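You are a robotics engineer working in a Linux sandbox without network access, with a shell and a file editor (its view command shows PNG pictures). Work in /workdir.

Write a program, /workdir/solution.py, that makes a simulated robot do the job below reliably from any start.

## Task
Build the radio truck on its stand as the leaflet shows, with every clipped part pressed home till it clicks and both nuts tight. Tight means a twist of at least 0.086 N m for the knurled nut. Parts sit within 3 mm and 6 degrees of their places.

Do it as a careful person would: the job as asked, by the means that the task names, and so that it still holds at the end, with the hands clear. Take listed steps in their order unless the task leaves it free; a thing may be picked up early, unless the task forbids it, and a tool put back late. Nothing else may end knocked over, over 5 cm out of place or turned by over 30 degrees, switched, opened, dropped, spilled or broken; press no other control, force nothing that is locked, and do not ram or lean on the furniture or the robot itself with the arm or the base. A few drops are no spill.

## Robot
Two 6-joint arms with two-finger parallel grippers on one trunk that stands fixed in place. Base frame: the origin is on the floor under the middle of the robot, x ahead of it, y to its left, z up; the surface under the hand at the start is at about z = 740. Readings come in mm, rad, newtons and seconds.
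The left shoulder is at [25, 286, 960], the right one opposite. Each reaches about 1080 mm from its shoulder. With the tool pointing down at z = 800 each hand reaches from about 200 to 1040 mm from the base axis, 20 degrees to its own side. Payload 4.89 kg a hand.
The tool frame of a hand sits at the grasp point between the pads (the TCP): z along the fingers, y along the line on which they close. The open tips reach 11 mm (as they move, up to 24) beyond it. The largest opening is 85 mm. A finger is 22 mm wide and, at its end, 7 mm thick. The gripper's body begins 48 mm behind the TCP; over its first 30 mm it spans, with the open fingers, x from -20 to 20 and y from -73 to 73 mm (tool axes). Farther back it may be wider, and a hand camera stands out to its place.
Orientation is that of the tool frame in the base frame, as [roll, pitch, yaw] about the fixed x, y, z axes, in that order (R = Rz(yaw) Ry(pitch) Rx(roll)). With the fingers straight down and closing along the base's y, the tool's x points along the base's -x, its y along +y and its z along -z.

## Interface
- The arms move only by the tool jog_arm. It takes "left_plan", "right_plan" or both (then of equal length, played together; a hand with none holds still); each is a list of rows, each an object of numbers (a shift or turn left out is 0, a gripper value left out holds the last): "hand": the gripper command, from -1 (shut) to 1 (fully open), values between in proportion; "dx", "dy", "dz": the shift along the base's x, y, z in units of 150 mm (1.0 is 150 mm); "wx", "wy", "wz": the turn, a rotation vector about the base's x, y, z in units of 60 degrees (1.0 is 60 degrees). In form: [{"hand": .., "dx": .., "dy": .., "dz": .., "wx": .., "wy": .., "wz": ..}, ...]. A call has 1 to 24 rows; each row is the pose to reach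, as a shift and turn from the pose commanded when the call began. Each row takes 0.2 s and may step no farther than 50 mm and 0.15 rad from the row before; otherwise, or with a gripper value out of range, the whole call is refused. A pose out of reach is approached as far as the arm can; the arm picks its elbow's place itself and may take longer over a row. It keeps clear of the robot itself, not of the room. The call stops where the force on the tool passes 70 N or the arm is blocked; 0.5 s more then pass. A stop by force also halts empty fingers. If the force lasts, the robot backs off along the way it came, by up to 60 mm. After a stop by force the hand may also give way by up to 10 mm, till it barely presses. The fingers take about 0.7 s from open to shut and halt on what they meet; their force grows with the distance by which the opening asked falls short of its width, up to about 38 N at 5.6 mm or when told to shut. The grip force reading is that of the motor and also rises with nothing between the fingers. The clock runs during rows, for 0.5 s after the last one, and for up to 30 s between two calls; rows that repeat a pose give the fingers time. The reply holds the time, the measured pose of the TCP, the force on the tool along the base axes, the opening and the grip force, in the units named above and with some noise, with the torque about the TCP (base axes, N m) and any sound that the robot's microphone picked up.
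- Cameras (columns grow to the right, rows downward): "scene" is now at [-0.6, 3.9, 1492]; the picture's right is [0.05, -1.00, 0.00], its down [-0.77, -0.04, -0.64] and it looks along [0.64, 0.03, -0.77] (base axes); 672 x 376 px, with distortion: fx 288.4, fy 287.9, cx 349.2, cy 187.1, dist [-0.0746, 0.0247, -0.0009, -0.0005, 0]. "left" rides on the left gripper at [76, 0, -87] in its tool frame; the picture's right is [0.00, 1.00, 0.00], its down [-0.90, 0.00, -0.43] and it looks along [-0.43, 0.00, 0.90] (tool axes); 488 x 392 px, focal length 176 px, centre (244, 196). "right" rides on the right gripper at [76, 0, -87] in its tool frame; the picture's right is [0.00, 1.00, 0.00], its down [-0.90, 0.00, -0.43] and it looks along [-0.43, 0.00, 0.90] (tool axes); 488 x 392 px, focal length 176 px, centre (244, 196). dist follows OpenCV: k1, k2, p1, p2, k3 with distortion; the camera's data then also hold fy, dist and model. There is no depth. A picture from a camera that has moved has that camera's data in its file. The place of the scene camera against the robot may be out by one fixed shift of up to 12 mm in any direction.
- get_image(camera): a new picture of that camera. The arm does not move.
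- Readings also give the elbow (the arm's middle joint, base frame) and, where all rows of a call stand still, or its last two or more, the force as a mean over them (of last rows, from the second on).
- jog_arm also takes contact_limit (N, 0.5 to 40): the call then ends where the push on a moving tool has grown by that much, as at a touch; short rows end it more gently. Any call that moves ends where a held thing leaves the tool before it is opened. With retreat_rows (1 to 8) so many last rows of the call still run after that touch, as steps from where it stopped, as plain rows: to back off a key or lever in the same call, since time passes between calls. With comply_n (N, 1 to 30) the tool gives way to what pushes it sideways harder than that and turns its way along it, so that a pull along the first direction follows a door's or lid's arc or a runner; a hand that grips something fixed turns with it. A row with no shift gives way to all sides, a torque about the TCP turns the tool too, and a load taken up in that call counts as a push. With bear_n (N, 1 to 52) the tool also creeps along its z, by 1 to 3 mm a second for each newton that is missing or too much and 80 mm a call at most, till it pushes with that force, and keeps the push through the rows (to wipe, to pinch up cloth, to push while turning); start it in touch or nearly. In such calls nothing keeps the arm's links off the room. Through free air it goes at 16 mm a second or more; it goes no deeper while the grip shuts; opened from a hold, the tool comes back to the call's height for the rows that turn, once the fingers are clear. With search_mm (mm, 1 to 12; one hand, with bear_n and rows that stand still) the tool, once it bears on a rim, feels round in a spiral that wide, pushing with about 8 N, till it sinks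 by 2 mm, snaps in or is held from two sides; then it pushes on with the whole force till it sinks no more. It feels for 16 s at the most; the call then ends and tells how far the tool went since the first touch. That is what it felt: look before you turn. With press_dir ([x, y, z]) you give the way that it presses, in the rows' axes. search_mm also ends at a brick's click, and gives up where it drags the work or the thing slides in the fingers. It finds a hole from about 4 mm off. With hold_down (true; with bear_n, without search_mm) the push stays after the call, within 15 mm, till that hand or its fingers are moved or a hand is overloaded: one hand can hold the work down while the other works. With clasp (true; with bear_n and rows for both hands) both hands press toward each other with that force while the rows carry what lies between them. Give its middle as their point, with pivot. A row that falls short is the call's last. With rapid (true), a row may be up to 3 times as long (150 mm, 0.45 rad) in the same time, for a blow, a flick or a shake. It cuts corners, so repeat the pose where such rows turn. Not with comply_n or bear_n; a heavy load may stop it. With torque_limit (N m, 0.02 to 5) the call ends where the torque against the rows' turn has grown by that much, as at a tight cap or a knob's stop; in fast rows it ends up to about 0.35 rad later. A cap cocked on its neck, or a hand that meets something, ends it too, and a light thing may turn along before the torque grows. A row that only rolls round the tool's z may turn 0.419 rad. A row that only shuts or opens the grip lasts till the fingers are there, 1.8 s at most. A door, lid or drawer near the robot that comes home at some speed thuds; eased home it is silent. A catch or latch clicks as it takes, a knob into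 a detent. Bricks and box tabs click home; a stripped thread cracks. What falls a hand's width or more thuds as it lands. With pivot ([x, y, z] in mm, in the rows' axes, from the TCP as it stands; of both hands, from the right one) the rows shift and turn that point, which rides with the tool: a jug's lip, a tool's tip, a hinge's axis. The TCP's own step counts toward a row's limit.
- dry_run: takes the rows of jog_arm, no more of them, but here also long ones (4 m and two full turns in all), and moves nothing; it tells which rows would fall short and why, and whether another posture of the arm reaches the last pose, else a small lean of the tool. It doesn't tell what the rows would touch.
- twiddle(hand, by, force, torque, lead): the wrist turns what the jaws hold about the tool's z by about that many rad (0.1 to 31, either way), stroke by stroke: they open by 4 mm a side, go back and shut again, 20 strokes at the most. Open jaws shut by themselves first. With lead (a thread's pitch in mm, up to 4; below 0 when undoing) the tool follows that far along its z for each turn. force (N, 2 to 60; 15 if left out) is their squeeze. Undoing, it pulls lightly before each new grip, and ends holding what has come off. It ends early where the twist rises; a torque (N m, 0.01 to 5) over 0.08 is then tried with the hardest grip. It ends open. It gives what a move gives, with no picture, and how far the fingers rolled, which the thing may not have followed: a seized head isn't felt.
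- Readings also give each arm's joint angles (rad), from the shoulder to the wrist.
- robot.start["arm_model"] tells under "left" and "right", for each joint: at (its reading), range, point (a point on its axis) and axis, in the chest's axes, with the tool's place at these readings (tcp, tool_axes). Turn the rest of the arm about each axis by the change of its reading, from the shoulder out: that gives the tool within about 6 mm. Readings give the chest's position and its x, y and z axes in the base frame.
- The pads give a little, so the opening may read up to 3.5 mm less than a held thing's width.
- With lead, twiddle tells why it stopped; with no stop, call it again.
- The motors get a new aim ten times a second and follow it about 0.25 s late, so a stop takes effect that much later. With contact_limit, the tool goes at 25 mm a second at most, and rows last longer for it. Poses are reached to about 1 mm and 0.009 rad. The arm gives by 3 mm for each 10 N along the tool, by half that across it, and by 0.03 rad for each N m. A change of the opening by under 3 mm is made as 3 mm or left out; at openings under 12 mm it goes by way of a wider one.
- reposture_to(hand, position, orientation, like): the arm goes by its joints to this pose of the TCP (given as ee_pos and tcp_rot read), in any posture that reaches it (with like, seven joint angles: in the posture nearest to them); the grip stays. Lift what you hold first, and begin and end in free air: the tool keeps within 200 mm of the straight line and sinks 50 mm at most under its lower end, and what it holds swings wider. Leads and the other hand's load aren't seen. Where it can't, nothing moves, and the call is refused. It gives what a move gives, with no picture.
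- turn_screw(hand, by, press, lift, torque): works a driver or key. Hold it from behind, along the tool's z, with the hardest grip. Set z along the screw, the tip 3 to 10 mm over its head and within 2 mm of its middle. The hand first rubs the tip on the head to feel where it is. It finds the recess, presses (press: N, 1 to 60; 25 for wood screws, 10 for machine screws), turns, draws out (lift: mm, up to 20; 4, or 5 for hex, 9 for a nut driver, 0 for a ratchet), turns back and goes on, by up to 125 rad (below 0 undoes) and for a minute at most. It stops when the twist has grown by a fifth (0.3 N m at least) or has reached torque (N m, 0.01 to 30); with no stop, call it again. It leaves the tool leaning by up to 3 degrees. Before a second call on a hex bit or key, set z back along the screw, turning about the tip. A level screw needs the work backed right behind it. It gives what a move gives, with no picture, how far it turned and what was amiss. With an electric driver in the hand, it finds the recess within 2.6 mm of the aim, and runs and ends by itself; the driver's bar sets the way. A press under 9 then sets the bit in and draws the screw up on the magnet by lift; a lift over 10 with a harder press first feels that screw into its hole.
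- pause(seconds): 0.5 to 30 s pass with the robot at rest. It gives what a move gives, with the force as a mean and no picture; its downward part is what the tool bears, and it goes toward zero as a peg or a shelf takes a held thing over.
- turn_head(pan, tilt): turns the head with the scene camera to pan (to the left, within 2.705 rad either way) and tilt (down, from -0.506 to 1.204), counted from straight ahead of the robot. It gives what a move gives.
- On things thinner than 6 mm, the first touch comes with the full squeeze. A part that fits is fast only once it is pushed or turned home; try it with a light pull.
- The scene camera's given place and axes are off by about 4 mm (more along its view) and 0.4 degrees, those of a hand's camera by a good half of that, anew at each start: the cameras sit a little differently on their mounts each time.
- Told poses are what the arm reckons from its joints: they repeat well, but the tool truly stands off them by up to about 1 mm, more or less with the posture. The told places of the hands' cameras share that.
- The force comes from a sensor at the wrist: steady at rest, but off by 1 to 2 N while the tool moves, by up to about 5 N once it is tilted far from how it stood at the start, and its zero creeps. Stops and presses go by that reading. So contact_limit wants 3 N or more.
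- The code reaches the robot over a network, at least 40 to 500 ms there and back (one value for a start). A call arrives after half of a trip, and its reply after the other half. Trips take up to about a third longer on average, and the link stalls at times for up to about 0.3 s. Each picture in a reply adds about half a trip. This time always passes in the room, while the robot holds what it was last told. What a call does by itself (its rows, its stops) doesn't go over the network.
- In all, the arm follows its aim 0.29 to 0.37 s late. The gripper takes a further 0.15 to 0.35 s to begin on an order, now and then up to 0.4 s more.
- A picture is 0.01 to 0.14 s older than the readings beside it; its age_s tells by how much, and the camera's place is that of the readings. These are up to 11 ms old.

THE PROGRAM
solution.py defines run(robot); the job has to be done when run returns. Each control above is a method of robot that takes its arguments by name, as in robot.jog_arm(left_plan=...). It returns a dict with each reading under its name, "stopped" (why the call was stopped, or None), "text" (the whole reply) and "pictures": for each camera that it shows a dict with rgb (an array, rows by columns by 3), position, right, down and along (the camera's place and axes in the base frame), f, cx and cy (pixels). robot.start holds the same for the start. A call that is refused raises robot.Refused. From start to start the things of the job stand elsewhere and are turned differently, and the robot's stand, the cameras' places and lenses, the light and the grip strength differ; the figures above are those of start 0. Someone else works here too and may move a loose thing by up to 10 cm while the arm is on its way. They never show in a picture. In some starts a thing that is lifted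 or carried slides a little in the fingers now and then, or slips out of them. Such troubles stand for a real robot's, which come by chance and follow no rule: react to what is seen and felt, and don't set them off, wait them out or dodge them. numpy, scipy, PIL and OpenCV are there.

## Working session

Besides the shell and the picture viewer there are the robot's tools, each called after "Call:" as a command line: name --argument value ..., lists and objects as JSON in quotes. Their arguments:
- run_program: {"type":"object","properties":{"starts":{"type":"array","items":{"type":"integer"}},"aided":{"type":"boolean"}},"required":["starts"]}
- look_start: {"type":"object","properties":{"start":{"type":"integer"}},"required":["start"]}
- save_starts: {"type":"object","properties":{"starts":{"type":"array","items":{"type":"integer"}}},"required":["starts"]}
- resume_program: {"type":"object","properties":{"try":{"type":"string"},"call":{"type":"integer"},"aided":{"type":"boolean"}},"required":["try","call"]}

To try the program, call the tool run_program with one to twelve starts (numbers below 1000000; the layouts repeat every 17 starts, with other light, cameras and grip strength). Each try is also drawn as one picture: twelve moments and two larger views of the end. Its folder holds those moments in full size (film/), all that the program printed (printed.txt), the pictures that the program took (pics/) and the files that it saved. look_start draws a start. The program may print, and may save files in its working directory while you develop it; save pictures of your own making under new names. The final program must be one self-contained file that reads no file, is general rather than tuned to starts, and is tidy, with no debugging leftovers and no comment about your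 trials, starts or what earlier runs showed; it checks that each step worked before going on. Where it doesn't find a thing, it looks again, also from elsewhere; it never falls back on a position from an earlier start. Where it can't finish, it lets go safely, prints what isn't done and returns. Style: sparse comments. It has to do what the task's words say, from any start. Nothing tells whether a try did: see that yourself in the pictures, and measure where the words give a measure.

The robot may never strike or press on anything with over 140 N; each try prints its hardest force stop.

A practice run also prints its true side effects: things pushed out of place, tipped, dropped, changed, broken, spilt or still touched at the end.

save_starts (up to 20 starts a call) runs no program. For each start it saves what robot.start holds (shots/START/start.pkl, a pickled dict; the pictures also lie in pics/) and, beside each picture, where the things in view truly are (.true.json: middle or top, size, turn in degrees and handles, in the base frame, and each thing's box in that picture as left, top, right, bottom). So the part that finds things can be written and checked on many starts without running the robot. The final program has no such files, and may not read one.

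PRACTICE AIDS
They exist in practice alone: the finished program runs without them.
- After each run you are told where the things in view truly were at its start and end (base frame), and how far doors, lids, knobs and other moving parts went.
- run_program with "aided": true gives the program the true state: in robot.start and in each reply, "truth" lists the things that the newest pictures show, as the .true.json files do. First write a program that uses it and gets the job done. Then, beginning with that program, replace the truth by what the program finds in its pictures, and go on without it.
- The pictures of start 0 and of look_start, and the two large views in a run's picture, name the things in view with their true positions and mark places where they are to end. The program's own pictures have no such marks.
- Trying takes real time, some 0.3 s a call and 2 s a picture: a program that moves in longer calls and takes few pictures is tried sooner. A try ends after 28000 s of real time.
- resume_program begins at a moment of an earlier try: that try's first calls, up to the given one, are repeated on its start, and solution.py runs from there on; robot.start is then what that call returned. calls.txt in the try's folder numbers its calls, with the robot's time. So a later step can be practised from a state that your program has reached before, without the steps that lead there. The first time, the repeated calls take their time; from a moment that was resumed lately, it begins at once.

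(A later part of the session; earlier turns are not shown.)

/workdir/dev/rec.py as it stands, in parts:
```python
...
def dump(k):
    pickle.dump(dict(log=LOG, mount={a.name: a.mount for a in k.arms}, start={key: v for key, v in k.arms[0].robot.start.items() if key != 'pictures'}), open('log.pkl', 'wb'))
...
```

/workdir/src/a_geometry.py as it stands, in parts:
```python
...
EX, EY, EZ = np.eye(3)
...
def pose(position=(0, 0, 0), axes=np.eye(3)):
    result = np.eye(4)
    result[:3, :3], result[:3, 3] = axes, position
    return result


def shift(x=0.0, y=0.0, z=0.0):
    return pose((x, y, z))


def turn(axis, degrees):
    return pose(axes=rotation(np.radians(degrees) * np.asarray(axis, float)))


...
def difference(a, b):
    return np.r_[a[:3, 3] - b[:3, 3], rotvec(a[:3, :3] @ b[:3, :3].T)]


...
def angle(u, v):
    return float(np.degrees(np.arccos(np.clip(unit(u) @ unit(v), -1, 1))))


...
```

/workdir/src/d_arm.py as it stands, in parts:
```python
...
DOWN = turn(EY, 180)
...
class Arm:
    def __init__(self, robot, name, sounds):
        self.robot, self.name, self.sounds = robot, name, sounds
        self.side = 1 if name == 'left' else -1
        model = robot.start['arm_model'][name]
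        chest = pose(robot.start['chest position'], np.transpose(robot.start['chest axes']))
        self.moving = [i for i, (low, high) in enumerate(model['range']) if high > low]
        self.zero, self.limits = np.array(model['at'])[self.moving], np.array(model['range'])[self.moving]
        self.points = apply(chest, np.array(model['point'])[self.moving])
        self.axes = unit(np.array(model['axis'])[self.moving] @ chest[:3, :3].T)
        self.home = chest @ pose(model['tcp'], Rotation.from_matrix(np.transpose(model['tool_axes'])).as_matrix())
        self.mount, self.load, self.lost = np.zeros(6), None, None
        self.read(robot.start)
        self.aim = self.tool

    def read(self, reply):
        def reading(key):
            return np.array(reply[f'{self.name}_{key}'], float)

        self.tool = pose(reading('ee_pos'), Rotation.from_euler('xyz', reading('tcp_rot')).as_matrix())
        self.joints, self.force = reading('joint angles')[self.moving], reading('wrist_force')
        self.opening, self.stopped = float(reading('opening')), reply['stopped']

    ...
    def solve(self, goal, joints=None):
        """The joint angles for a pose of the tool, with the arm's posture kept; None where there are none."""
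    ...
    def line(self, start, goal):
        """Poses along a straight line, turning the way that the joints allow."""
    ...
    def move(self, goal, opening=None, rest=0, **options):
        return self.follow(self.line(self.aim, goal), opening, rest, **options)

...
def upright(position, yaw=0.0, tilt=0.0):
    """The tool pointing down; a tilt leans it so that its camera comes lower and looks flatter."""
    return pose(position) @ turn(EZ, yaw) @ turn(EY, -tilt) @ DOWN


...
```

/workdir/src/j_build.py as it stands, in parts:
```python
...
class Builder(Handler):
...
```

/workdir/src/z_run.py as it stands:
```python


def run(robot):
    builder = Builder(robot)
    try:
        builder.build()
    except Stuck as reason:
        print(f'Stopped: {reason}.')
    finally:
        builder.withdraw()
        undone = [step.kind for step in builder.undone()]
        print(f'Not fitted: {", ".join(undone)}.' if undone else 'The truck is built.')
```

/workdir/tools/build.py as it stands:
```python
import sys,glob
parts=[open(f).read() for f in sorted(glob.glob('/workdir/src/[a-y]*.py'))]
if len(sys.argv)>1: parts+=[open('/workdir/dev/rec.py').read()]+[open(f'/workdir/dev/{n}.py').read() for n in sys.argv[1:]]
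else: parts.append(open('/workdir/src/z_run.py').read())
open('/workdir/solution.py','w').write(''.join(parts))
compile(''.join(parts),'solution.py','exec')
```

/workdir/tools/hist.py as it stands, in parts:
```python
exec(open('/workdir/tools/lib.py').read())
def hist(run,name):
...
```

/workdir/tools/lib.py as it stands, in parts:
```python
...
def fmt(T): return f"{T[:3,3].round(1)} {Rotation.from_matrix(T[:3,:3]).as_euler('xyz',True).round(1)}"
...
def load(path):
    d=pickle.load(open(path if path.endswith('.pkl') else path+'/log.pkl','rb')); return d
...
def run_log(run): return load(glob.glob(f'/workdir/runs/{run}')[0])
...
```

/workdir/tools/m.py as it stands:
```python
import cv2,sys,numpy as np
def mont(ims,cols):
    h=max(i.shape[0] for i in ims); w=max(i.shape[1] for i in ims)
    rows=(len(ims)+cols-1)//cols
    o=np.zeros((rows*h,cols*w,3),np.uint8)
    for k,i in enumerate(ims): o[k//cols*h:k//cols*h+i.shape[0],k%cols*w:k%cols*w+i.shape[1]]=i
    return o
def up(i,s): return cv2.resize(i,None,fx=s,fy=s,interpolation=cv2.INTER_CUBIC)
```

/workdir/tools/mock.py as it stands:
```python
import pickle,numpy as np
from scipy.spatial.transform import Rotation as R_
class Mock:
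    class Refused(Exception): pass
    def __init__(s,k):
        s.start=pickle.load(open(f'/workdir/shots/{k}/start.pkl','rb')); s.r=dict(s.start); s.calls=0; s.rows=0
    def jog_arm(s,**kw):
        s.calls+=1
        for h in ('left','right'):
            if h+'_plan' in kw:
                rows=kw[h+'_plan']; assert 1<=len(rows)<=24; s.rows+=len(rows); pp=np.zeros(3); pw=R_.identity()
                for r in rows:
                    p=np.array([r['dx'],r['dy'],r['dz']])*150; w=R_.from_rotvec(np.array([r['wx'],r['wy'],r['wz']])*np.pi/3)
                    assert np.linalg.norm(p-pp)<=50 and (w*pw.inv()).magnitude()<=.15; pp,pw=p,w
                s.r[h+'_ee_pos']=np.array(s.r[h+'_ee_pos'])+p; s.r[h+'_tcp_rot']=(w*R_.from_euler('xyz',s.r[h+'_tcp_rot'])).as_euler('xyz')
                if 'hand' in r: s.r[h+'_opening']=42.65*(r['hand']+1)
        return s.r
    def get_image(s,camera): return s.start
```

Call:
resume_program --try "030_start109" --call 793 --aided true

```text
start 109: the program ran to its end; ended at 2415 s after 243 calls; force stops 0; side effects: none; picture: runs/033_start109/film.png
truly, at the start (base frame, mm): geared axle middle [675.0, 215.0, 784.0], turned -90.0 degrees; plain axle middle [403.0, 311.0, 777.0], turned 117.0 degrees; battery pack middle [497.0, 463.0, 757.0], turned -107.0 degrees; battery strap middle [499.0, 40.0, 760.0], turned 37.0 degrees; truck body middle [784.0, -348.0, 782.0], turned 170.0 degrees; truck motor middle [633.0, 437.0, 766.0], turned -96.0 degrees; axle keeper middle [408.0, 4.0, 752.0], turned 40.0 degrees; axle keeper middle [610.0, 298.0, 766.0], turned 100.0 degrees; steering servo middle [422.0, 151.0, 746.0], turned -109.0 degrees; receiver middle [778.0, 299.0, 748.0], turned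 114.0 degrees; knurled nut middle [475.0, 146.0, 760.0], turned 77.0 degrees; knurled nut middle [720.0, 82.0, 760.0], turned 32.0 degrees; bumper middle [413.0, -79.0, 748.0], turned 170.0 degrees; bumper middle [651.0, -133.0, 762.0], turned 176.0 degrees; post stopper middle [750.0, -176.0, 761.0], turned -147.0 degrees; post stopper middle [590.0, -447.0, 761.0], turned -176.0 degrees
truly, at the end (base frame, mm): geared axle middle [583.0, 79.0, 794.0], turned -89.0 degrees; plain axle middle [585.0, -94.0, 794.0], turned 91.0 degrees; truck body middle [583.0, -9.0, 831.0], turned -90.0 degrees; bumper middle [582.0, 120.0, 789.0], turned -89.0 degrees; bumper middle [584.0, -138.0, 789.0], turned -89.0 degrees; spoiler middle [582.0, 67.0, 842.0], turned -90.0 degrees; lamp bar middle [583.0, -13.0, 861.0], turned -90.0 degrees; aerial tube middle [610.0, -75.0, 888.0], turned -124.0 degrees; racing car middle [490.0, -556.0, 758.0], turned -82.0 degrees
undone []
```

```bash
cd /workdir; cut -c1-200 runs/033_start109/notes.txt | head -120
```

```text
[793] ======== checkpoint 16 aerial cpu 2
[799] examine aerial [0, 1, 2] [255.6 17.2 -26.9] [-0. 0. -1.9] s0.81 m-0.39 moved 5.8
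[799] -- mount aerial right [-5.6 0. 43.7] [180. 15. 180.] 8.2 5.4
[801] hover 3 [-0.6 0. -0. -0.1 -0. -0. ] s0.90 l76 [-0.4 0. ]
[804] gripped 9.0 8.2 [0.3 -0. -0.3] [-0.5 0.3 0.6]
[806] > jog_arm {} stopped in row 5 (right hand): the held thing left the tool | heard: thud
[806] !! TROUBLE the aerial has slipped in the fingers
[819] followed truck [0. 0.1 -0.1 -0.1 -0. 0. ] 0.55
[840] off aim [-0.2 -0.6 26.4 0.2 0.4 -0.1] [0.3 -0.6 0.5]
[842] off aim [0.1 -0. 26.9 -0. 0.5 -0.3] [1.4 -0.2 1.1]
[844] off aim [-0.7 -0.5 26.3 -0.4 0.1 -0. ] [-1.2 -0.5 0.2]
[846] off aim [-0.3 -0.2 27.1 -0.2 -0.1 -0.2] [-2.9 -0.2 0.7]
[848] off aim [-0.5 -0.4 26.5 -0.2 -0.4 0.1] [-2.8 -1.5 -0.2]
[850] off aim [-0.7 -0.2 27. 0.4 -0.3 0.1] [-1.5 0. 0.4]
[852] off aim [-0.4 -0.7 26.6 -0.4 0.1 0. ] [-1.2 -0.9 0.4]
[854] off aim [0.1 -0.3 26. -0.3 0.1 0.2] [-1. -1.1 0.2]
[856] off aim [-0.5 -0.1 26.3 -0.3 -0.2 -0.2] [-1.3 -1. 0.5]
[858] off aim [-0.1 -0.2 26.3 -0.2 0.2 0.1] [-1.5 -0.5 -0.2]
[860] off aim [-0.1 -0.5 26.1 -0.5 -0. 0.2] [-1.3 -0.7 0.3]
[862] off aim [-0.6 -0.8 26.5 0. 0.2 0.1] [-1.5 -0.3 0.2]
[864] off aim [-0.5 -0.3 26.2 -0.1 0.1 0. ] [-1.6 -0.3 0.1]
[866] off aim [-0.4 -0.9 26.9 -0.1 0.2 0.1] [-1.8 -0.3 0.2]
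[868] off aim [-0.4 -0.9 26.1 -0.3 0.3 0.2] [-1.6 -1.1 0.1]
[869] standing aerial 0.09
[869] SURVEY 4 33 [('spoiler', [368, -120, -16]), ('lamp bar', [270, -91, -20]), ('aerial', [-100, 54, 81])]
[870] off aim [-0. -0.7 26.9 0.3 -0.1 -0.1] [0.3 -0.1 0.1]
[872] off aim [-0.6 -0.3 26.5 -0.3 0.1 -0.3] [-1.3 0.7 0.5]
[874] off aim [-0.7 -0.6 26.5 -0.1 -0.2 -0.1] [-3. -1.8 -0.9]
[875] examine aerial [34, 35, 36] [-115. 103.1 122.1] [-125. -31.1 -154.2] s0.22 m-0.68 moved 14.7
[876] off aim [-0.7 -0.7 26.3 -0.3 -0.1 -0.1] [-1.2 -0.9 0.5]
[888] followed truck [-0.1 0.1 -0.1 -0. -0. 0. ] 0.56
[908] off aim [-0.6 -0.8 26.4 0.3 0.1 -0.1] [0.9 -0.7 0.4]
[910] off aim [-0.3 -0.6 26.7 0.2 0.5 0.2] [1.8 0.5 0.3]
[912] off aim [-0.7 -0.4 26.9 -0.2 0.3 0. ] [-1. -0.6 -0.3]
[914] off aim [-0.1 -0.6 26.5 -0.1 -0.2 0. ] [-2.7 0. 0. ]
[916] off aim [-0.4 -0.2 25.9 -0.1 -0.4 -0.2] [-2.6 -1.5 -0.6]
[918] off aim [-0.3 -0.6 26.8 0.4 -0.3 0.1] [-1.8 -0.7 0.1]
[920] off aim [-0.1 -1. 26.1 0. -0.3 0.2] [-1.1 -0.8 -0.1]
[922] off aim [-0.2 -1. 26.1 -0.4 0.3 0.3] [-1.5 -1.2 0.2]
[924] off aim [-0.4 -0.7 26.6 -0.1 0.2 0.2] [-0.8 -0.5 -0.8]
[926] off aim [0.2 0.1 26.4 -0.2 -0.1 0.2] [-1.9 -0.1 0. ]
[928] off aim [-0.4 -0.8 26.4 -0.5 -0.2 0.1] [-1.1 -0.4 -0.1]
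[930] off aim [-0.8 -0.3 25.9 -0.2 0.3 0.3] [-1.2 -0.3 0.5]
[932] off aim [-0.7 -0.5 26.5 -0.2 0.1 0. ] [-1. -0.8 0.4]
[934] off aim [-0.4 -0.2 26.3 -0.4 -0.3 0.2] [-1. -1.4 -0.4]
[936] off aim [-0.4 -0.3 26.2 -0.4 -0. 0.2] [-1.6 -1. 0.1]
[937] standing aerial 0.14
[937] SURVEY 37 66 [('spoiler', [368, -120, -16]), ('lamp bar', [270, -92, -20]), ('aerial', [152, 17, 16])]
[938] off aim [-0.1 -0.4 25.6 -0.5 -0. 0.2] [-1.1 -0.5 0.1]
[944] examine aerial [67, 68, 69] [197.6 23.5 -26.8] [-1.8 -47.3 9.9] s0.78 m0.53 moved 0.4
[944] -- mount aerial right [-7.5 0. 41. ] [180. 22.5 180. ] 8.2 5.9
[947] hover 70 [-0.4 0.3 0. 0. 0. -0.1] s0.80 l85 [0.9 0. ]
[950] gripped 9.0 8.2 [-0. -0. -0.4] [-0.1 0. 0.5]
[954] off aim [-1. -0.8 26. -0.3 0.2 0.1] [1. 1.1 1.1]
[956] holding [-62.8 -28.2 75.2] [-159.5 -0.1 -90.5] [0.9 1. 0.5]
[957] held 71 aerial [0.2 0. 0.7 -0.4 0.4 0.3] s0.73 l58 [0.5 0.7] first 0.00
[957] truck [-0.4 0.1 -0.1 -0. -0. 0.2] s0.53 l1132
[959] touch [-0.4 -0.2 3.3] [-0.4 -0.4 1.9]
[960] borne [-0.1 -0.4 2.1] [0. 0.3 6.3]
[961] borne 11 [69.9 20.4 85.1] [-179.5 23.5 -59.9] [-0.8 0.2 10.1]
[962] > jog_arm {'bear_n': 14}  | heard: snap
[962] borne 14 [70.1 20.4 83.7] [-179.5 23.5 -59.9] [-1.3 -0.1 11.8]
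[966] off aim [-0.3 0. -11. 0.1 -0.1 0. ] [1.2 0.5 0.2]
[966] ======== checkpoint 17 lamp bar cpu 27
[973] examine lamp bar [72, 73, 74] [269.7 -91.8 -20.9] [0. -0. 177.6] s0.82 m0.45 moved 1.2
[973] -- mount lamp bar right [0. 0. 18.1] [180. 0. 0.] 50 2.4
[975] hover 75 [-0.2 -0.1 -0. 0. 0. 0.2] s0.72 l115 [0.5 0. ]
[978] gripped 49.9 50 [-0.4 -0. 0.3] [-0.3 -0.8 0.4]
[982] held 76 lamp bar [0.2 -0. -0. 0. -1. 0. ] s0.60 l141 [0.2 0. ] first 0.00
[982] truck [0.5 0.2 0.1 -0.1 -0. -0.1] s0.50 l633
[984] touch [-0.3 0.4 6.3] [-0.4 -0.6 -0.9]
[985] borne [-0. 0.3 2.1] [-2. -0.7 7.2]
[986] borne 11 [3.7 0.4 99.4] [-179.8 -0.8 -0.3] [-2.3 -1.3 11. ]
[987] borne 14 [3.7 0.8 98.9] [-179.7 -0.8 -0.3] [-1.6 -1.7 13.5]
[988] > jog_arm {'bear_n': 17}  | heard: snap
[988] borne 17 [3.8 0.5 98.3] [-179.9 -0.7 -0.3] [-3.9 -2.6 17.8]
[991] ======== checkpoint 18 spoiler cpu 31
[997] examine spoiler [77, 78, 79] [354.1 -122. -25.8] [-7.1 -55.1 -162.6] s0.64 m0.88 moved 0.7
[997] -- lay open spoiler right [3.2 45. 52.1] [180. 7.5 0. ] 2 7.1
[999] hover 80 [-0.1 0. 0.1 0. 0. -0. ] s0.63 l210 [0.9 0.1]
[1002] gripped 2.0 2 [-0.3 -0. -0.6] [0.6 -0.7 0.5]
[1005] held 81 spoiler [1. 0. 0.1 0.4 2.7 0.2] s0.69 l235 [0.8 0.1] first 0.00
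[1007] put [324. -198. -41.] [0. 0. -120.] [-0.3 0.2 6. ] [-0.5 0. 0.6]
[1008] off aim [-0.3 0.2 6.6 0.2 -0.1 0.3] [-0.1 -0.1 0.6]
[1009] off aim [-0.1 -0.1 6.3 0.2 -0.1 0.3] [-0.5 -0.4 -0.2]
[1015] examine spoiler [82, 83, 84] [323.8 -200.1 -41.3] [-0. 0. -122.1] s0.69 m0.94 moved 2.1
[1015] -- mount spoiler right [0. 0. 39.7] [180. 0. -90.] 30 2.4
[1018] hover 85 [-0.1 -0.2 -0.1 0.1 -0. 0.1] s0.81 l175 [0.9 0. ]
[1020] settled [-0. -1.5 -0.5 -1.8 0.7 5.1] [0.7 -0.1 0. -0.2 -0.3 -0.1]
[1022] gripped 30.0 30 [-0.4 -0. 0.1] [-0.6 -0.6 0.6]
[1025] held 86 spoiler [-0.1 0. 0.4 0.1 -0.1 -0.2] s0.67 l176 [0.4 0. ] first 0.00
[1025] truck [0.8 -0.4 0. 0. 0. -0.1] s0.61 l1024
[1027] touch [-0.1 0.2 6.5] [-0.8 0.2 -0.4]
[1028] borne [-0.1 0.2 0.5] [-0.8 -0.7 7.1]
[1029] borne 11 [-76.1 -0.3 84.6] [180. -0. -89.9] [-2.1 -1.4 11.3]
[1030] borne 14 [-76.2 -0.2 84.6] [180. -0. -90.] [-2.6 -2.2 13.3]
[1031] borne 17 [-76.2 -0.3 84.5] [180. 0.2 -90. ] [-0.8 -2.4 15.7]
[1032] > jog_arm {'bear_n': 20}  | heard: snap
[1032] borne 20 [-76.1 -0.4 83.8] [179.9 -0.1 -90. ] [-4.3 -3.4 19.5]
[1036] DONE [] cpu 40
```

```bash
cd /workdir; grep -n "off aim\|settled" runs/030_start*/notes.txt | awk -F: '{c[$1]++; if (c[$1]<=14) print}' | cut -c10-150 | head -120; sed -n 1003,1010p runs/033_start109/calls.txt
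```

```text
start102/notes.txt:125:[379] settled [-1.5 0.6 -0.2 0.3 0.2 0.2] [-1.1 0.3 -0. 0.2 -0.1 -0.2]
start102/notes.txt:136:[402] settled [0.8 0. -0.9 0.2 0.2 -0. ] [0.8 -0. -1.1 0.1 0.4 -0.4]
start102/notes.txt:189:[495] off aim [-0.6 -1. -1.7 -0. 0.1 0.3] [0.1 1.2 -0.1]
start102/notes.txt:263:[634] off aim [-0.4 0. -3.4 0.1 0.1 -0. ] [-0.9 0.4 -0.3]
start103/notes.txt:230:[552] settled [1. 0.8 -0.1 -0.2 -0. -0.4] [0.1 0.1 -0.5 -0.3 -0. -0.1]
start103/notes.txt:274:[632] off aim [-0.7 0.2 -2.9 -0.1 0.4 -0. ] [0.9 0.6 0.8]
start104/notes.txt:122:[317] settled [0.5 1.2 0.1 0.1 0.5 -0.2] [0.5 0.3 -0.2 -0.1 0. -0.3]
start104/notes.txt:136:[347] settled [-0.3 0.7 -1.2 -0.2 -0.1 -0.1] [0.2 0.6 -0.7 0.2 0.1 -0.4]
start104/notes.txt:162:[396] settled [0.3 -1.4 0.6 -0.2 0.2 -0.1] [0.1 -0.6 0.5 -0.3 0.3 0.1]
start104/notes.txt:281:[609] off aim [0.7 -0.2 -2.8 -0. -0.1 0. ] [-2.1 -0.1 -0.1]
start104/notes.txt:287:[621] settled [-0.5 1.1 0.8 -0. 0. -0.2] [-0.2 0.9 -0. -0.1 0. 0.2]
start106/notes.txt:127:[393] settled [-1. 0.7 -0.7 -0.3 -0.1 -0.1] [-0.2 0.3 -0.2 -0.3 -0.1 0.1]
start106/notes.txt:205:[533] off aim [-0.7 0.9 -1.8 -0. 0. 0.5] [-0.3 -0.1 -0.4]
start106/notes.txt:293:[764] off aim [0.2 0.1 -3. 0.1 0.2 -0.1] [-1.6 -1.5 -2. ]
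start107/notes.txt:165:[452] settled [1.1 -1.2 1.2 -0.2 0.2 -0.3] [0.6 -0.5 0.2 -0.2 0.1 -0.1]
start107/notes.txt:200:[510] settled [0.7 -0.4 1. 0.1 0.1 0.4] [0.3 0.6 0. 0.4 -0.1 0.1]
start107/notes.txt:279:[685] settled [-0.7 -0.9 -0.8 -0.2 0. 0.3] [-0.3 -0.3 -0. -0.4 -0. 0.3]
start107/notes.txt:344:[880] settled [0.5 1.2 0.6 -0.1 0. 0.2] [0.3 0.9 -0.4 0.1 -0. 0.3]
start109/notes.txt:41:[161] settled [0.7 0.7 -0.9 -0.1 0.1 -0. ] [0.4 0.3 -0.4 0.1 -0.1 0. ]
start109/notes.txt:87:[253] off aim [2.9 0.1 1.5 0.1 2.5 -0.1] [0.5 3.3 -0.2]
start109/notes.txt:88:[254] off aim [2.8 -0. 1.6 0.1 2.5 -0. ] [0.3 3.1 0.1]
start109/notes.txt:89:[254] settled [-2.9 -0.1 -1.5 -0.1 -2.5 0.1] [2.8 -0. 1.6 0.1 2.5 -0. ]
start109/notes.txt:91:[256] off aim [4.5 -0.5 12.8 0.1 2.5 -0. ] [0.6 3.7 0.8]
start109/notes.txt:92:[257] off aim [4.4 -1.1 12.9 0.1 2.5 -0.1] [0.1 2.8 -0.1]
start109/notes.txt:155:[443] settled [-0.3 -1.1 1.2 -0. 0.1 -0.3] [-0.8 0. 0. 0. -0.1 -0.3]
start109/notes.txt:237:[590] off aim [-1.5 2.9 -1.1 -0. -0.1 -0. ] [-0.2 0.4 -0.1]
start109/notes.txt:242:[661] off aim [0.2 -0.3 8. 0.1 0.3 0.1] [-0.7 -0.1 1.1]
start109/notes.txt:243:[663] off aim [-0.2 -0.6 8.3 -0. -0.1 0. ] [-2.7 0. -0.4]
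start109/notes.txt:244:[664] off aim [-0.2 -0.5 8.3 -0. -0.1 0. ] [-2.7 -0.2 -0.4]
start109/notes.txt:245:[666] off aim [-0.6 -0.2 27.3 -0.1 -0.1 0.3] [-1.2 -0.6 0.9]
start109/notes.txt:247:[668] off aim [-0.1 -0.6 26.9 -0. 0.1 -0.2] [-1.2 0.2 0.7]
start109/notes.txt:248:[700] off aim [0.6 -0.4 27.2 0. 0.3 -0.2] [1.1 0. 0.5]
start110/notes.txt:28:[283] off aim [0. -0.1 -2. -0.4 -0.2 0.1] [0.2 0.1 -0.3]
start111/notes.txt:28:[122] settled [0.9 -0.5 -0.9 0.1 0.1 -0.2] [0.2 -0.2 -0.4 0.4 -0.1 -0.2]
start111/notes.txt:45:[166] settled [-0.1 1.3 -0.1 -0.1 0. -0.2] [0.4 -0. 0.1 0.1 -0. 0.2]
start111/notes.txt:138:[361] settled [0.9 -0.4 0.8 -0.5 -0.1 0.6] [0.3 -0.4 0.2 -0.1 -0. 0.1]
start111/notes.txt:263:[589] settled [-0.3 -1. -0.8 -0.2 0.1 0.2] [0.2 0.1 -0.2 -0.3 -0. -0.2]
start111/notes.txt:270:[598] off aim [-0.4 -0.4 -3.1 0.1 0.1 0. ] [-0.4 0.2 -0.6]
start112/notes.txt:105:[343] settled [-0.2 0.8 -0.4 -2.1 -1.4 -7.5] [0.4 0.1 0.6 -0.1 -0.4 -0. ]
1003 2346.7 s jog_arm
1004 2350.0 s jog_arm
1005 2350.2 s get_image
1006 2351.9 s jog_arm
1007 2353.3 s jog_arm
1008 2354.7 s jog_arm
1009 2355.9 s jog_arm
1010 2359.1 s jog_arm
```

```bash
cd /workdir; sed -n '80,96p;232,250p' runs/030_start109/notes.txt | cut -c1-190; sed -n '251,258p;659,668p' runs/030_start109/calls.txt; grep -n "settled.* -\?[2-9]\.[0-9]\] \[" runs/03[01]_start*/notes.txt | cut -c1-160
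```

```text
[234] held 76 receiver [-3.6 0. 5.1 0.1 2.7 -0.1] s0.71 l33 [0.7 0. ] SLID 0.20
[236] put [-336. -42.1 -19. ] [90. 0. 180.] [0.3 -0.3 -0.4] [-0.9 1.1 0.7]
[244] examine receiver [77, 78, 79] [-336.3 -44.8 -19.1] [90. -0. 178.6] s0.55 m0.88 moved 2.7
[244] -- lay open receiver left [0. 19.9 18.4] [180. 52.5 90. ] 26 11.4
[246] hover 80 [0.1 -0.4 -0. -0. -0.1 -0.3] s0.62 l59 [0.9 0. ]
[249] gripped 26.1 26 [-0.6 -0. -0.5] [1.8 -1.2 0.7]
[252] held 81 receiver [-3.6 -0. 8.5 0.1 11.4 -0.2] s0.95 l27 [0.7 0.1] SLID 0.24
[253] off aim [2.9 0.1 1.5 0.1 2.5 -0.1] [0.5 3.3 -0.2]
[254] off aim [2.8 -0. 1.6 0.1 2.5 -0. ] [0.3 3.1 0.1]
[254] settled [-2.9 -0.1 -1.5 -0.1 -2.5 0.1] [2.8 -0. 1.6 0.1 2.5 -0. ]
[255] put [-336. -42. -19.] [0. 0. 180.] [4.5 -0.6 12.3] [0.3 3.6 0.8]
[256] off aim [4.5 -0.5 12.8 0.1 2.5 -0. ] [0.6 3.7 0.8]
[257] off aim [4.4 -1.1 12.9 0.1 2.5 -0.1] [0.1 2.8 -0.1]
[263] examine receiver [82, 83, 84] [-335.4 -47.5 -19.1] [-0. -0. 177.3] s0.76 m0.87 moved 5.5
[263] -- mount receiver left [0. 0. 27.8] [180. 0. 180.] 16 5.8
[265] hover 85 [-0.1 0.3 -0. 0. -0. 0.2] s0.88 l92 [0.9 0. ]
[268] gripped 16.0 16 [-0.1 0. -0.1] [-0.3 -0.3 0. ]
[583] truck [0.6 0.1 -0. 0. 0. 0.5] s0.58 l61
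[585] touch [-0.5 0.6 19.5] [0.1 0. -0.2]
[586] borne [-0.9 0.3 14.3] [-0.6 -0.9 1. ]
[587] > jog_arm {'bear_n': 8, 'search_mm': 3}  | the right tool went since the first touch: [-1.2, 0.4, -1.6]
[587] SEARCHED [-1.1 0.6 -0.2] [1.1 -8.3 7.7]
[590] off aim [-1.5 2.9 -1.1 -0. -0.1 -0. ] [-0.2 0.4 -0.1]
[591] seated 174 [-0.2 1.4 0.3 -1. 2. -1.1] s0.57 l395 []
[591] ======== checkpoint 14 stopper cpu 160
[597] examine stopper [175, 176, 177] [269.5 -103.5 -20.3] [-90. -33.8 -90.7] s0.44 m0.23 moved 2.4
[659] SURVEY 178 207 [('aerial', [256, 23, 36]), ('spoiler', [371, -117, -15]), ('lamp bar', [269, -92, -21]), ('stopper', [166, 168, -19]), ('stopper', [-599, -285, -32])]
[661] off aim [0.2 -0.3 8. 0.1 0.3 0.1] [-0.7 -0.1 1.1]
[663] off aim [-0.2 -0.6 8.3 -0. -0.1 0. ] [-2.7 0. -0.4]
[664] off aim [-0.2 -0.5 8.3 -0. -0.1 0. ] [-2.7 -0.2 -0.4]
[666] off aim [-0.6 -0.2 27.3 -0.1 -0.1 0.3] [-1.2 -0.6 0.9]
[667] examine stopper [208, 209, 210] [-603. -277.3 -34. ] [-90. 43.6 -4.2] s0.15 m-0.29 moved 8.7
[668] off aim [-0.1 -0.6 26.9 -0. 0.1 -0.2] [-1.2 0.2 0.7]
[700] off aim [0.6 -0.4 27.2 0. 0.3 -0.2] [1.1 0. 0.5]
[702] off aim [-0.5 -0.4 27. 0.2 0.4 -0.2] [1.8 0.6 1.1]
[704] off aim [-0.1 -0.7 27.2 -0.3 0.2 -0.3] [-1.3 0. 1.2]
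251 526.5 s jog_arm
252 526.6 s get_image
253 528.3 s jog_arm
254 529.3 s jog_arm
255 530.5 s jog_arm
256 531.9 s jog_arm
257 533.1 s jog_arm
258 538.1 s jog_arm
659 1679.0 s get_image
660 1691.6 s jog_arm
661 1694.6 s jog_arm
662 1694.8 s get_image
663 1700.7 s jog_arm
664 1701.7 s jog_arm
665 1701.8 s get_image
666 1705.8 s jog_arm
667 1706.0 s get_image
668 1709.9 s jog_arm
runs/030_start112/notes.txt:105:[343] settled [-0.2 0.8 -0.4 -2.1 -1.4 -7.5] [0.4 0.1 0.6 -0.1 -0.4 -0. ]
```

```bash
cd /workdir; cat > /tmp/q.py <<'E'
exec(open('/workdir/tools/lib.py').read())
for run,i in (('033_start109',81),('030_start109',81),('030_start109',208),('030_start109',210)):
    e=run_log(run)['log'][i]; print(run,e['hand'],fmt(e['tool']),e['joints'],e['opening']); print(repr(e['tool'].round(4).tolist()))
print(run_log(run)['start']['arm_model']['left']['range'])
E
python /tmp/q.py
```

```text
033_start109 right [ 359.3 -370.7  817.7] [179.7   7.4 150. ] [-0.3 -0.1  2.7  2.7  1.6  0.3] 2.0
[[-0.8588, 0.4994, 0.1142, 359.3], [0.4958, 0.8664, -0.0595, -370.7], [-0.1286, 0.0055, -0.9917, 817.7], [0.0, 0.0, 0.0, 1.0]]
030_start109 left [521.2 326.6 804.9] [-180.    52.3  179.9] [-0.2  0.8  2.6  4.4  1.4 -0.1] 26.1
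[[-0.6114, 0.0019, 0.7913, 521.2], [0.001, 1.0, -0.0017, 326.6], [-0.7913, -0.0002, -0.6114, 804.9], [0.0, 0.0, 0.0, 1.0]]
030_start109 left [306.4 499.9 810.4] [-179.8    0.2   30.1] [-0.9 -0.2  2.8  2.5  1.6  2.8] 85.0
[[0.8653, 0.5012, -0.0044, 306.4], [0.5012, -0.8653, 0.0016, 499.9], [-0.003, -0.0036, -1.0, 810.4], [0.0, 0.0, 0.0, 1.0]]
030_start109 left [290.1 500.  829.7] [-179.9    0.1  150.3] [-0.9 -0.4  2.8  2.3  1.6 -1.4] 85.0
[[-0.8685, 0.4957, 0.0009, 290.1], [0.4957, 0.8685, -0.0024, 500.0], [-0.002, -0.0016, -1.0, 829.7], [0.0, 0.0, 0.0, 1.0]]
[[-2.96706, 2.96706], [-1.65806, 1.95477], [0.0, 0.0], [0.03491, 2.86234], [-1.15192, 4.76475], [-2.96706, 2.96706], [-3.05433, 3.05433]]
```

```bash
cd /workdir; cat > dev/reach.py <<'E'
def run(robot):
    k = Builder(robot); out = []
    arm = k.arms[1]
    arm.move(upright((400, -370, 950)), rest=1)
    goal = np.array([[-0.8588, 0.4994, 0.1142, 359.3], [0.4958, 0.8664, -0.0595, -370.7], [-0.1286, 0.0055, -0.9917, 817.7], [0.0, 0.0, 0.0, 1.0]])
    goal[:3, :3] = Rotation.from_matrix(goal[:3, :3]).as_matrix()
    arm.move(goal, 2, rest=1)
    p = shift(z=-25) @ goal; step = difference(p, arm.aim) / np.repeat((150, np.pi / 3), 3)
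    rows = [dict(zip(('dx', 'dy', 'dz', 'wx', 'wy', 'wz'), step.tolist()))]
    print(robot.dry_run(right_plan=rows)['text'][:900])
    r = robot.jog_arm(right_plan=rows); print([l for l in r['text'].split('\n') if not l.startswith('truth')], list(r))
    arm.read(r); arm.aim = arm.tool; arm.move(upright((500, -300, 1000)))
    arm = k.arms[0]; arm.move(upright((520, 330, 900)), rest=1)
    rng = np.random.default_rng(0)
    while len(out) < 400:
        tool = pose((rng.uniform(300, 600), rng.uniform(-100, 580), rng.uniform(750, 830))) @ turn(EZ, rng.uniform(-180, 180)) @ turn(EY, rng.uniform(0, 65)) @ turn(EZ, rng.uniform(-180, 180)) @ DOWN
        j = arm.solve(tool)
        if j is None or (j[2] < 2.55 and j[3] < 4.1): continue
        way = arm.line(arm.aim, tool); way = way[::-1][::max(1, -(-len(way) // 8))][::-1]
        rows = [dict(zip(('dx', 'dy', 'dz', 'wx', 'wy', 'wz'), (difference(p, arm.aim) / np.repeat((150, np.pi / 3), 3)).tolist())) for p in way]
        try: out.append((tool, j, robot.dry_run(left_plan=rows)['text']))
        except robot.Refused as e: out.append((tool, j, 'REFUSED ' + str(e)))
    pickle.dump(out, open('reach.pkl', 'wb'))
E
python tools/build.py reach
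```

```text
(no output)
```

Call:
run_program --starts '[109]' --aided true

```text
start 109: the program ran to its end; ended at 95 s after 406 calls; force stops 0; side effects: none; picture: runs/034_start109/film.png
truly, at the start (base frame, mm): geared axle middle [675.0, 215.0, 784.0], turned -90.0 degrees; plain axle middle [403.0, 311.0, 777.0], turned 117.0 degrees; battery pack middle [497.0, 463.0, 757.0], turned -107.0 degrees; battery strap middle [499.0, 40.0, 760.0], turned 37.0 degrees; truck body middle [784.0, -348.0, 782.0], turned 170.0 degrees; truck motor middle [633.0, 437.0, 766.0], turned -96.0 degrees; axle keeper middle [408.0, 4.0, 752.0], turned 40.0 degrees; axle keeper middle [610.0, 298.0, 766.0], turned 100.0 degrees; steering servo middle [422.0, 151.0, 746.0], turned -109.0 degrees; receiver middle [778.0, 299.0, 748.0], turned 114.0 degrees; knurled nut middle [475.0, 146.0, 760.0], turned 77.0 degrees; knurled nut middle [720.0, 82.0, 760.0], turned 32.0 degrees; bumper middle [413.0, -79.0, 748.0], turned 170.0 degrees; bumper middle [651.0, -133.0, 762.0], turned 176.0 degrees; post stopper middle [750.0, -176.0, 761.0], turned -147.0 degrees; post stopper middle [590.0, -447.0, 761.0], turned -176.0 degrees
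truly, at the end (base frame, mm): geared axle middle [675.0, 215.0, 784.0], turned -90.0 degrees; plain axle middle [403.0, 311.0, 777.0], turned 117.0 degrees; battery pack middle [497.0, 463.0, 757.0], turned -107.0 degrees; battery strap middle [499.0, 40.0, 760.0], turned 37.0 degrees; truck body middle [784.0, -348.0, 782.0], turned 170.0 degrees; truck motor middle [633.0, 437.0, 766.0], turned -96.0 degrees; axle keeper middle [408.0, 4.0, 752.0], turned 40.0 degrees; axle keeper middle [610.0, 298.0, 766.0], turned 100.0 degrees; steering servo middle [422.0, 151.0, 746.0], turned -109.0 degrees; receiver middle [778.0, 299.0, 748.0], turned 114.0 degrees; knurled nut middle [475.0, 146.0, 760.0], turned 77.0 degrees; knurled nut middle [720.0, 82.0, 760.0], turned 32.0 degrees; bumper middle [413.0, -79.0, 748.0], turned 170.0 degrees; bumper middle [651.0, -133.0, 762.0], turned 176.0 degrees; post stopper middle [750.0, -176.0, 761.0], turned -147.0 degrees; post stopper middle [590.0, -447.0, 761.0], turned -176.0 degrees
every row is in reach
['time: 4.8', 'left_ee_pos: [650.8, 247.5, 1088.4]', 'left_tcp_rot: [-3.141, 0.0, -3.14]', 'left_wrist_force: [-0.1, -0.4, -0.2]', 'left_torque: [0.06, -0.01, -0.01]', 'left_opening: 85.0', 'left_gripper_force: 0.0', 'left_joint angles: [0.065, 0.264, 0.0, 1.408, 1.672, 1.571, 0.066]', 'left_elbow: [170.2, 406.1, 1369.9]', 'right_ee_pos: [358.5, -370.7, 793.2]', 'right_tcp_rot: [3.131, 0.129, 2.614]', 'right_wrist_force: [-0.2, 0.4, 0.7]', 'right_torque: [-0.05, 0.0, 0.0]', 'right_opening: 2.3', 'right_gripper_force: 0.0', 'right_joint angles: [-0.274, 0.0, 0.0, 2.766, 2.894, 1.593, 0.25]', 'right_elbow: [62.0, -413.0, 1385.0]', "right joints allow a turn about the tool's z of: [2.793, -3.316]", 'chest position: [0.1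, -0.2, 960.0]', 'chest axes: [[1.0, 0.0, -0.0001], [0.0, 1.0, 0.0], [0.0001, 0.0, 1.0]]', 'head pan, tilt: [-0.012, 0.885]'] ['stopped', 'text', 'time', 'left_ee_pos', 'left_tcp_rot', 'left_wrist_force', 'left_torque', 'left_opening', 'left_gripper_force', 'left_joint angles', 'left_elbow', 'right_ee_pos', 'right_tcp_rot', 'right_wrist_force', 'right_torque', 'right_opening', 'right_gripper_force', 'right_joint angles', 'right_elbow', "right joints allow a turn about the tool's z of", 'chest position', 'chest axes', 'head pan, tilt', 'truth', 'pictures']
```

```bash
cd /workdir; cat > /tmp/q.py <<'E'
exec(open('/workdir/tools/lib.py').read())
import re
out=pickle.load(open('runs/034_start109/reach.pkl','rb'))
c=collections.Counter(re.sub(r'[-\d.]+','#',t.split('\n')[0])[:160] for _,_,t in out)
for t,n in c.most_common(8): print(n,t)
bad=[(T,j,t) for T,j,t in out if not t.startswith('every')]
for T,j,t in bad[:25]: print(j.round(2),T[:3,3].round(),round(angle(T[:3,2],-EZ)),t[:200].replace('\n',' '))
E
python /tmp/q.py
```

```text
327 every row is in reach
46 left hand would fall short: row # (row #: the arm would meet the robot's body; short by # mm and # rad; no clear posture reaches the last pose from here; it doe
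8 left hand would fall short: row # (row #: joint # at its end (# is at the shoulder); short by # mm and # rad; another posture of the arm reaches the last pose)
7 left hand would fall short: row # (row #: the arm would meet the robot's body; short by # mm and # rad; another posture of the arm reaches the last pose)
4 left hand would fall short: row #, # (row #: the arm would meet the robot's body; short by # mm and # rad; no clear posture reaches the last pose from here; it 
4 left hand would fall short: row #, # (row #: joint # at its end (# is at the shoulder); short by # mm and # rad; another posture of the arm reaches the last pos
2 left hand would fall short: row #, # (row #: the arm would meet the robot's body; short by # mm and # rad; another posture of the arm reaches the last pose)
1 left hand would fall short: row #, #, # (row #: joint # at its end (# is at the shoulder); short by # mm and # rad; another posture of the arm reaches the last 
[-0.8  0.9  2.8  4.2  0.7 -1. ] [482. 396. 793.] 53 left hand would fall short: row 5 (row 5: the arm would meet the robot's body; short by 15.0 mm and 0.14 rad; no clear posture reaches the last pose from here; it does with the tool turned by [-0.14, 
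[-0.8  0.1  2.8  3.1  1.3 -2.6] [402. 461. 786.] 20 left hand would fall short: row 8 (row 8: the arm would meet the robot's body; short by 7.0 mm and 0.07 rad; no clear posture reaches the last pose from here; it does with the tool turned by [0.07, 0.
[-0.5 -0.3  2.8  2.5  1.5 -1.9] [311. 405. 813.] 2 left hand would fall short: row 5 (row 5: the arm would meet the robot's body; short by 15.0 mm and 0.087 rad; no clear posture reaches the last pose from here; it does with the tool turned by [-0.052
[0.7 0.9 2.4 4.2 2.3 1.8] [440. 146. 792.] 62 left hand would fall short: row 6 (row 6: the arm would meet the robot's body; short by 15.0 mm and 0.157 rad; no clear posture reaches the last pose from here; it does with the tool turned by [-0.105
[-0.7  0.   2.7  2.4  1.4  2.6] [319. 412. 772.] 18 left hand would fall short: row 8 (row 8: the arm would meet the robot's body; short by 16.0 mm and 3.037 rad; another posture of the arm reaches the last pose)
[ 0.1  1.2  2.7  4.4  2.6 -1.5] [343. 478. 782.] 64 left hand would fall short: row 7 (row 7: the arm would meet the robot's body; short by 38.0 mm and 0.209 rad; no clear posture reaches the last pose from here; it does with the tool turned by [-0.122
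[-0.6  0.6  2.8  4.   1.2  2.1] [472. 424. 795.] 38 left hand would fall short: row 7 (row 7: the arm would meet the robot's body; short by 3.0 mm and 0.052 rad; no clear posture reaches the last pose from here; it does with the tool turned by [-0.175,
[-0.1  0.8  2.8  4.3  0.8 -2.7] [417. 143. 825.] 57 left hand would fall short: row 8 (row 8: the arm would meet the robot's body; short by 6.0 mm and 0.087 rad; no clear posture reaches the last pose from here; it does with the tool turned by [0.227, 
[-0.1  0.9  2.8  4.4  1.9  1.1] [437. 406. 792.] 48 left hand would fall short: row 7 (row 7: the arm would meet the robot's body; short by 7.0 mm and 0.087 rad; no clear posture reaches the last pose from here; it does with the tool turned by [0.0, -0
[-0.6  0.2  2.6  3.2  1.3  2.6] [465. 481. 809.] 22 left hand would fall short: row 8 (row 8: joint 6 at its end (1 is at the shoulder); short by 3.0 mm and 0.506 rad; another posture of the arm reaches the last pose)
[-0.3  0.9  2.8  4.1  0.9  1.1] [422. 244. 757.] 44 left hand would fall short: row 6 (row 6: the arm would meet the robot's body; short by 23.0 mm and 0.175 rad; no clear posture reaches the last pose from here; it does with the tool turned by [-0.087
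[-0.8  0.4  2.8  2.7  0.7 -0.1] [400. 311. 783.] 56 left hand would fall short: row 6 (row 6: the arm would meet the robot's body; short by 6.0 mm and 0.052 rad; no clear posture reaches the last pose from here; it does with the tool turned by [-0.244,
[0.7 1.  2.6 4.7 1.9 0.2] [339.  92. 822.] 62 left hand would fall short: row 5 (row 5: the arm would meet the robot's body; short by 13.0 mm and 0.052 rad; no clear posture reaches the last pose from here; it does with the tool turned by [-0.122
[-0.6 -0.1  2.8  2.7  1.6  2.9] [328. 425. 785.] 1 left hand would fall short: row 7 (row 7: the arm would meet the robot's body; short by 3.0 mm and 0.384 rad; no clear posture reaches the last pose from here; it does with the tool turned by [0.244, 
[0.2 1.2 2.6 4.6 0.7 0.7] [317.  48. 754.] 62 left hand would fall short: row 4, 5 (row 4: the arm would meet the robot's body; short by 7.0 mm and 0.017 rad; no clear posture reaches the last pose from here; it does with the tool turned by [-0.2
[-0.  -0.   2.8  2.8  1.4 -0.6] [306. 242. 783.] 13 left hand would fall short: row 6 (row 6: the arm would meet the robot's body; short by 5.0 mm and 0.017 rad; no clear posture reaches the last pose from here; it does with the tool turned by [-0.227,
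[-0.8  0.4  2.8  3.7  1.4 -0.6] [430. 551. 792.] 30 left hand would fall short: row 6 (row 6: the arm would meet the robot's body; short by 8.0 mm and 0.017 rad; no clear posture reaches the last pose from here; it does with the tool turned by [-0.227,
[-0.3  0.6  2.7  2.9  0.7  2.7] [368. 176. 756.] 55 left hand would fall short: row 7 (row 7: the arm would meet the robot's body; short by 14.0 mm and 1.955 rad; another posture of the arm reaches the last pose)
[ 0.   0.5  2.8  3.8  1.5 -1.2] [399. 268. 775.] 28 left hand would fall short: row 5 (row 5: the arm would meet the robot's body; short by 10.0 mm and 0.07 rad; no clear posture reaches the last pose from here; it does with the tool turned by [-0.07, 
[0.3 0.9 2.8 3.9 2.7 0.1] [326. 418. 809.] 64 left hand would fall short: row 5 (row 5: the arm would meet the robot's body; short by 11.0 mm and 0.052 rad; no clear posture reaches the last pose from here; it does with the tool turned by [-0.244
[-0.7  0.4  2.8  3.5  1.3  0.6] [413. 468. 752.] 20 left hand would fall short: row 5 (row 5: the arm would meet the robot's body; short by 10.0 mm and 0.052 rad; no clear posture reaches the last pose from here; it does with the tool turned by [-0.244
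[-0.8  0.3  2.6  3.5  1.1  2.5] [489. 558. 815.] 35 left hand would fall short: row 7 (row 7: joint 6 at its end (1 is at the shoulder); short by 5.0 mm and 0.593 rad; another posture of the arm reaches the last pose)
[-0.8 -0.1  2.6  2.3  1.6  2.4] [310. 516. 802.] 13 left hand would fall short: row 8 (row 8: joint 6 at its end (1 is at the shoulder); short by 7.0 mm and 0.873 rad; another posture of the arm reaches the last pose)
[-0.8  0.   2.6  2.6  1.6  3. ] [356. 530. 795.] 1 left hand would fall short: row 6, 7 (row 6: joint 6 at its end (1 is at the shoulder); short by 6.0 mm and 0.698 rad; another posture of the arm reaches the last pose)
[-0.6  0.4  2.7  2.2  0.9  2.9] [327. 253. 767.] 60 left hand would fall short: row 7, 8 (row 7: the arm would meet the robot's body; short by 15.0 mm and 2.583 rad; another posture of the arm reaches the last pose)
```

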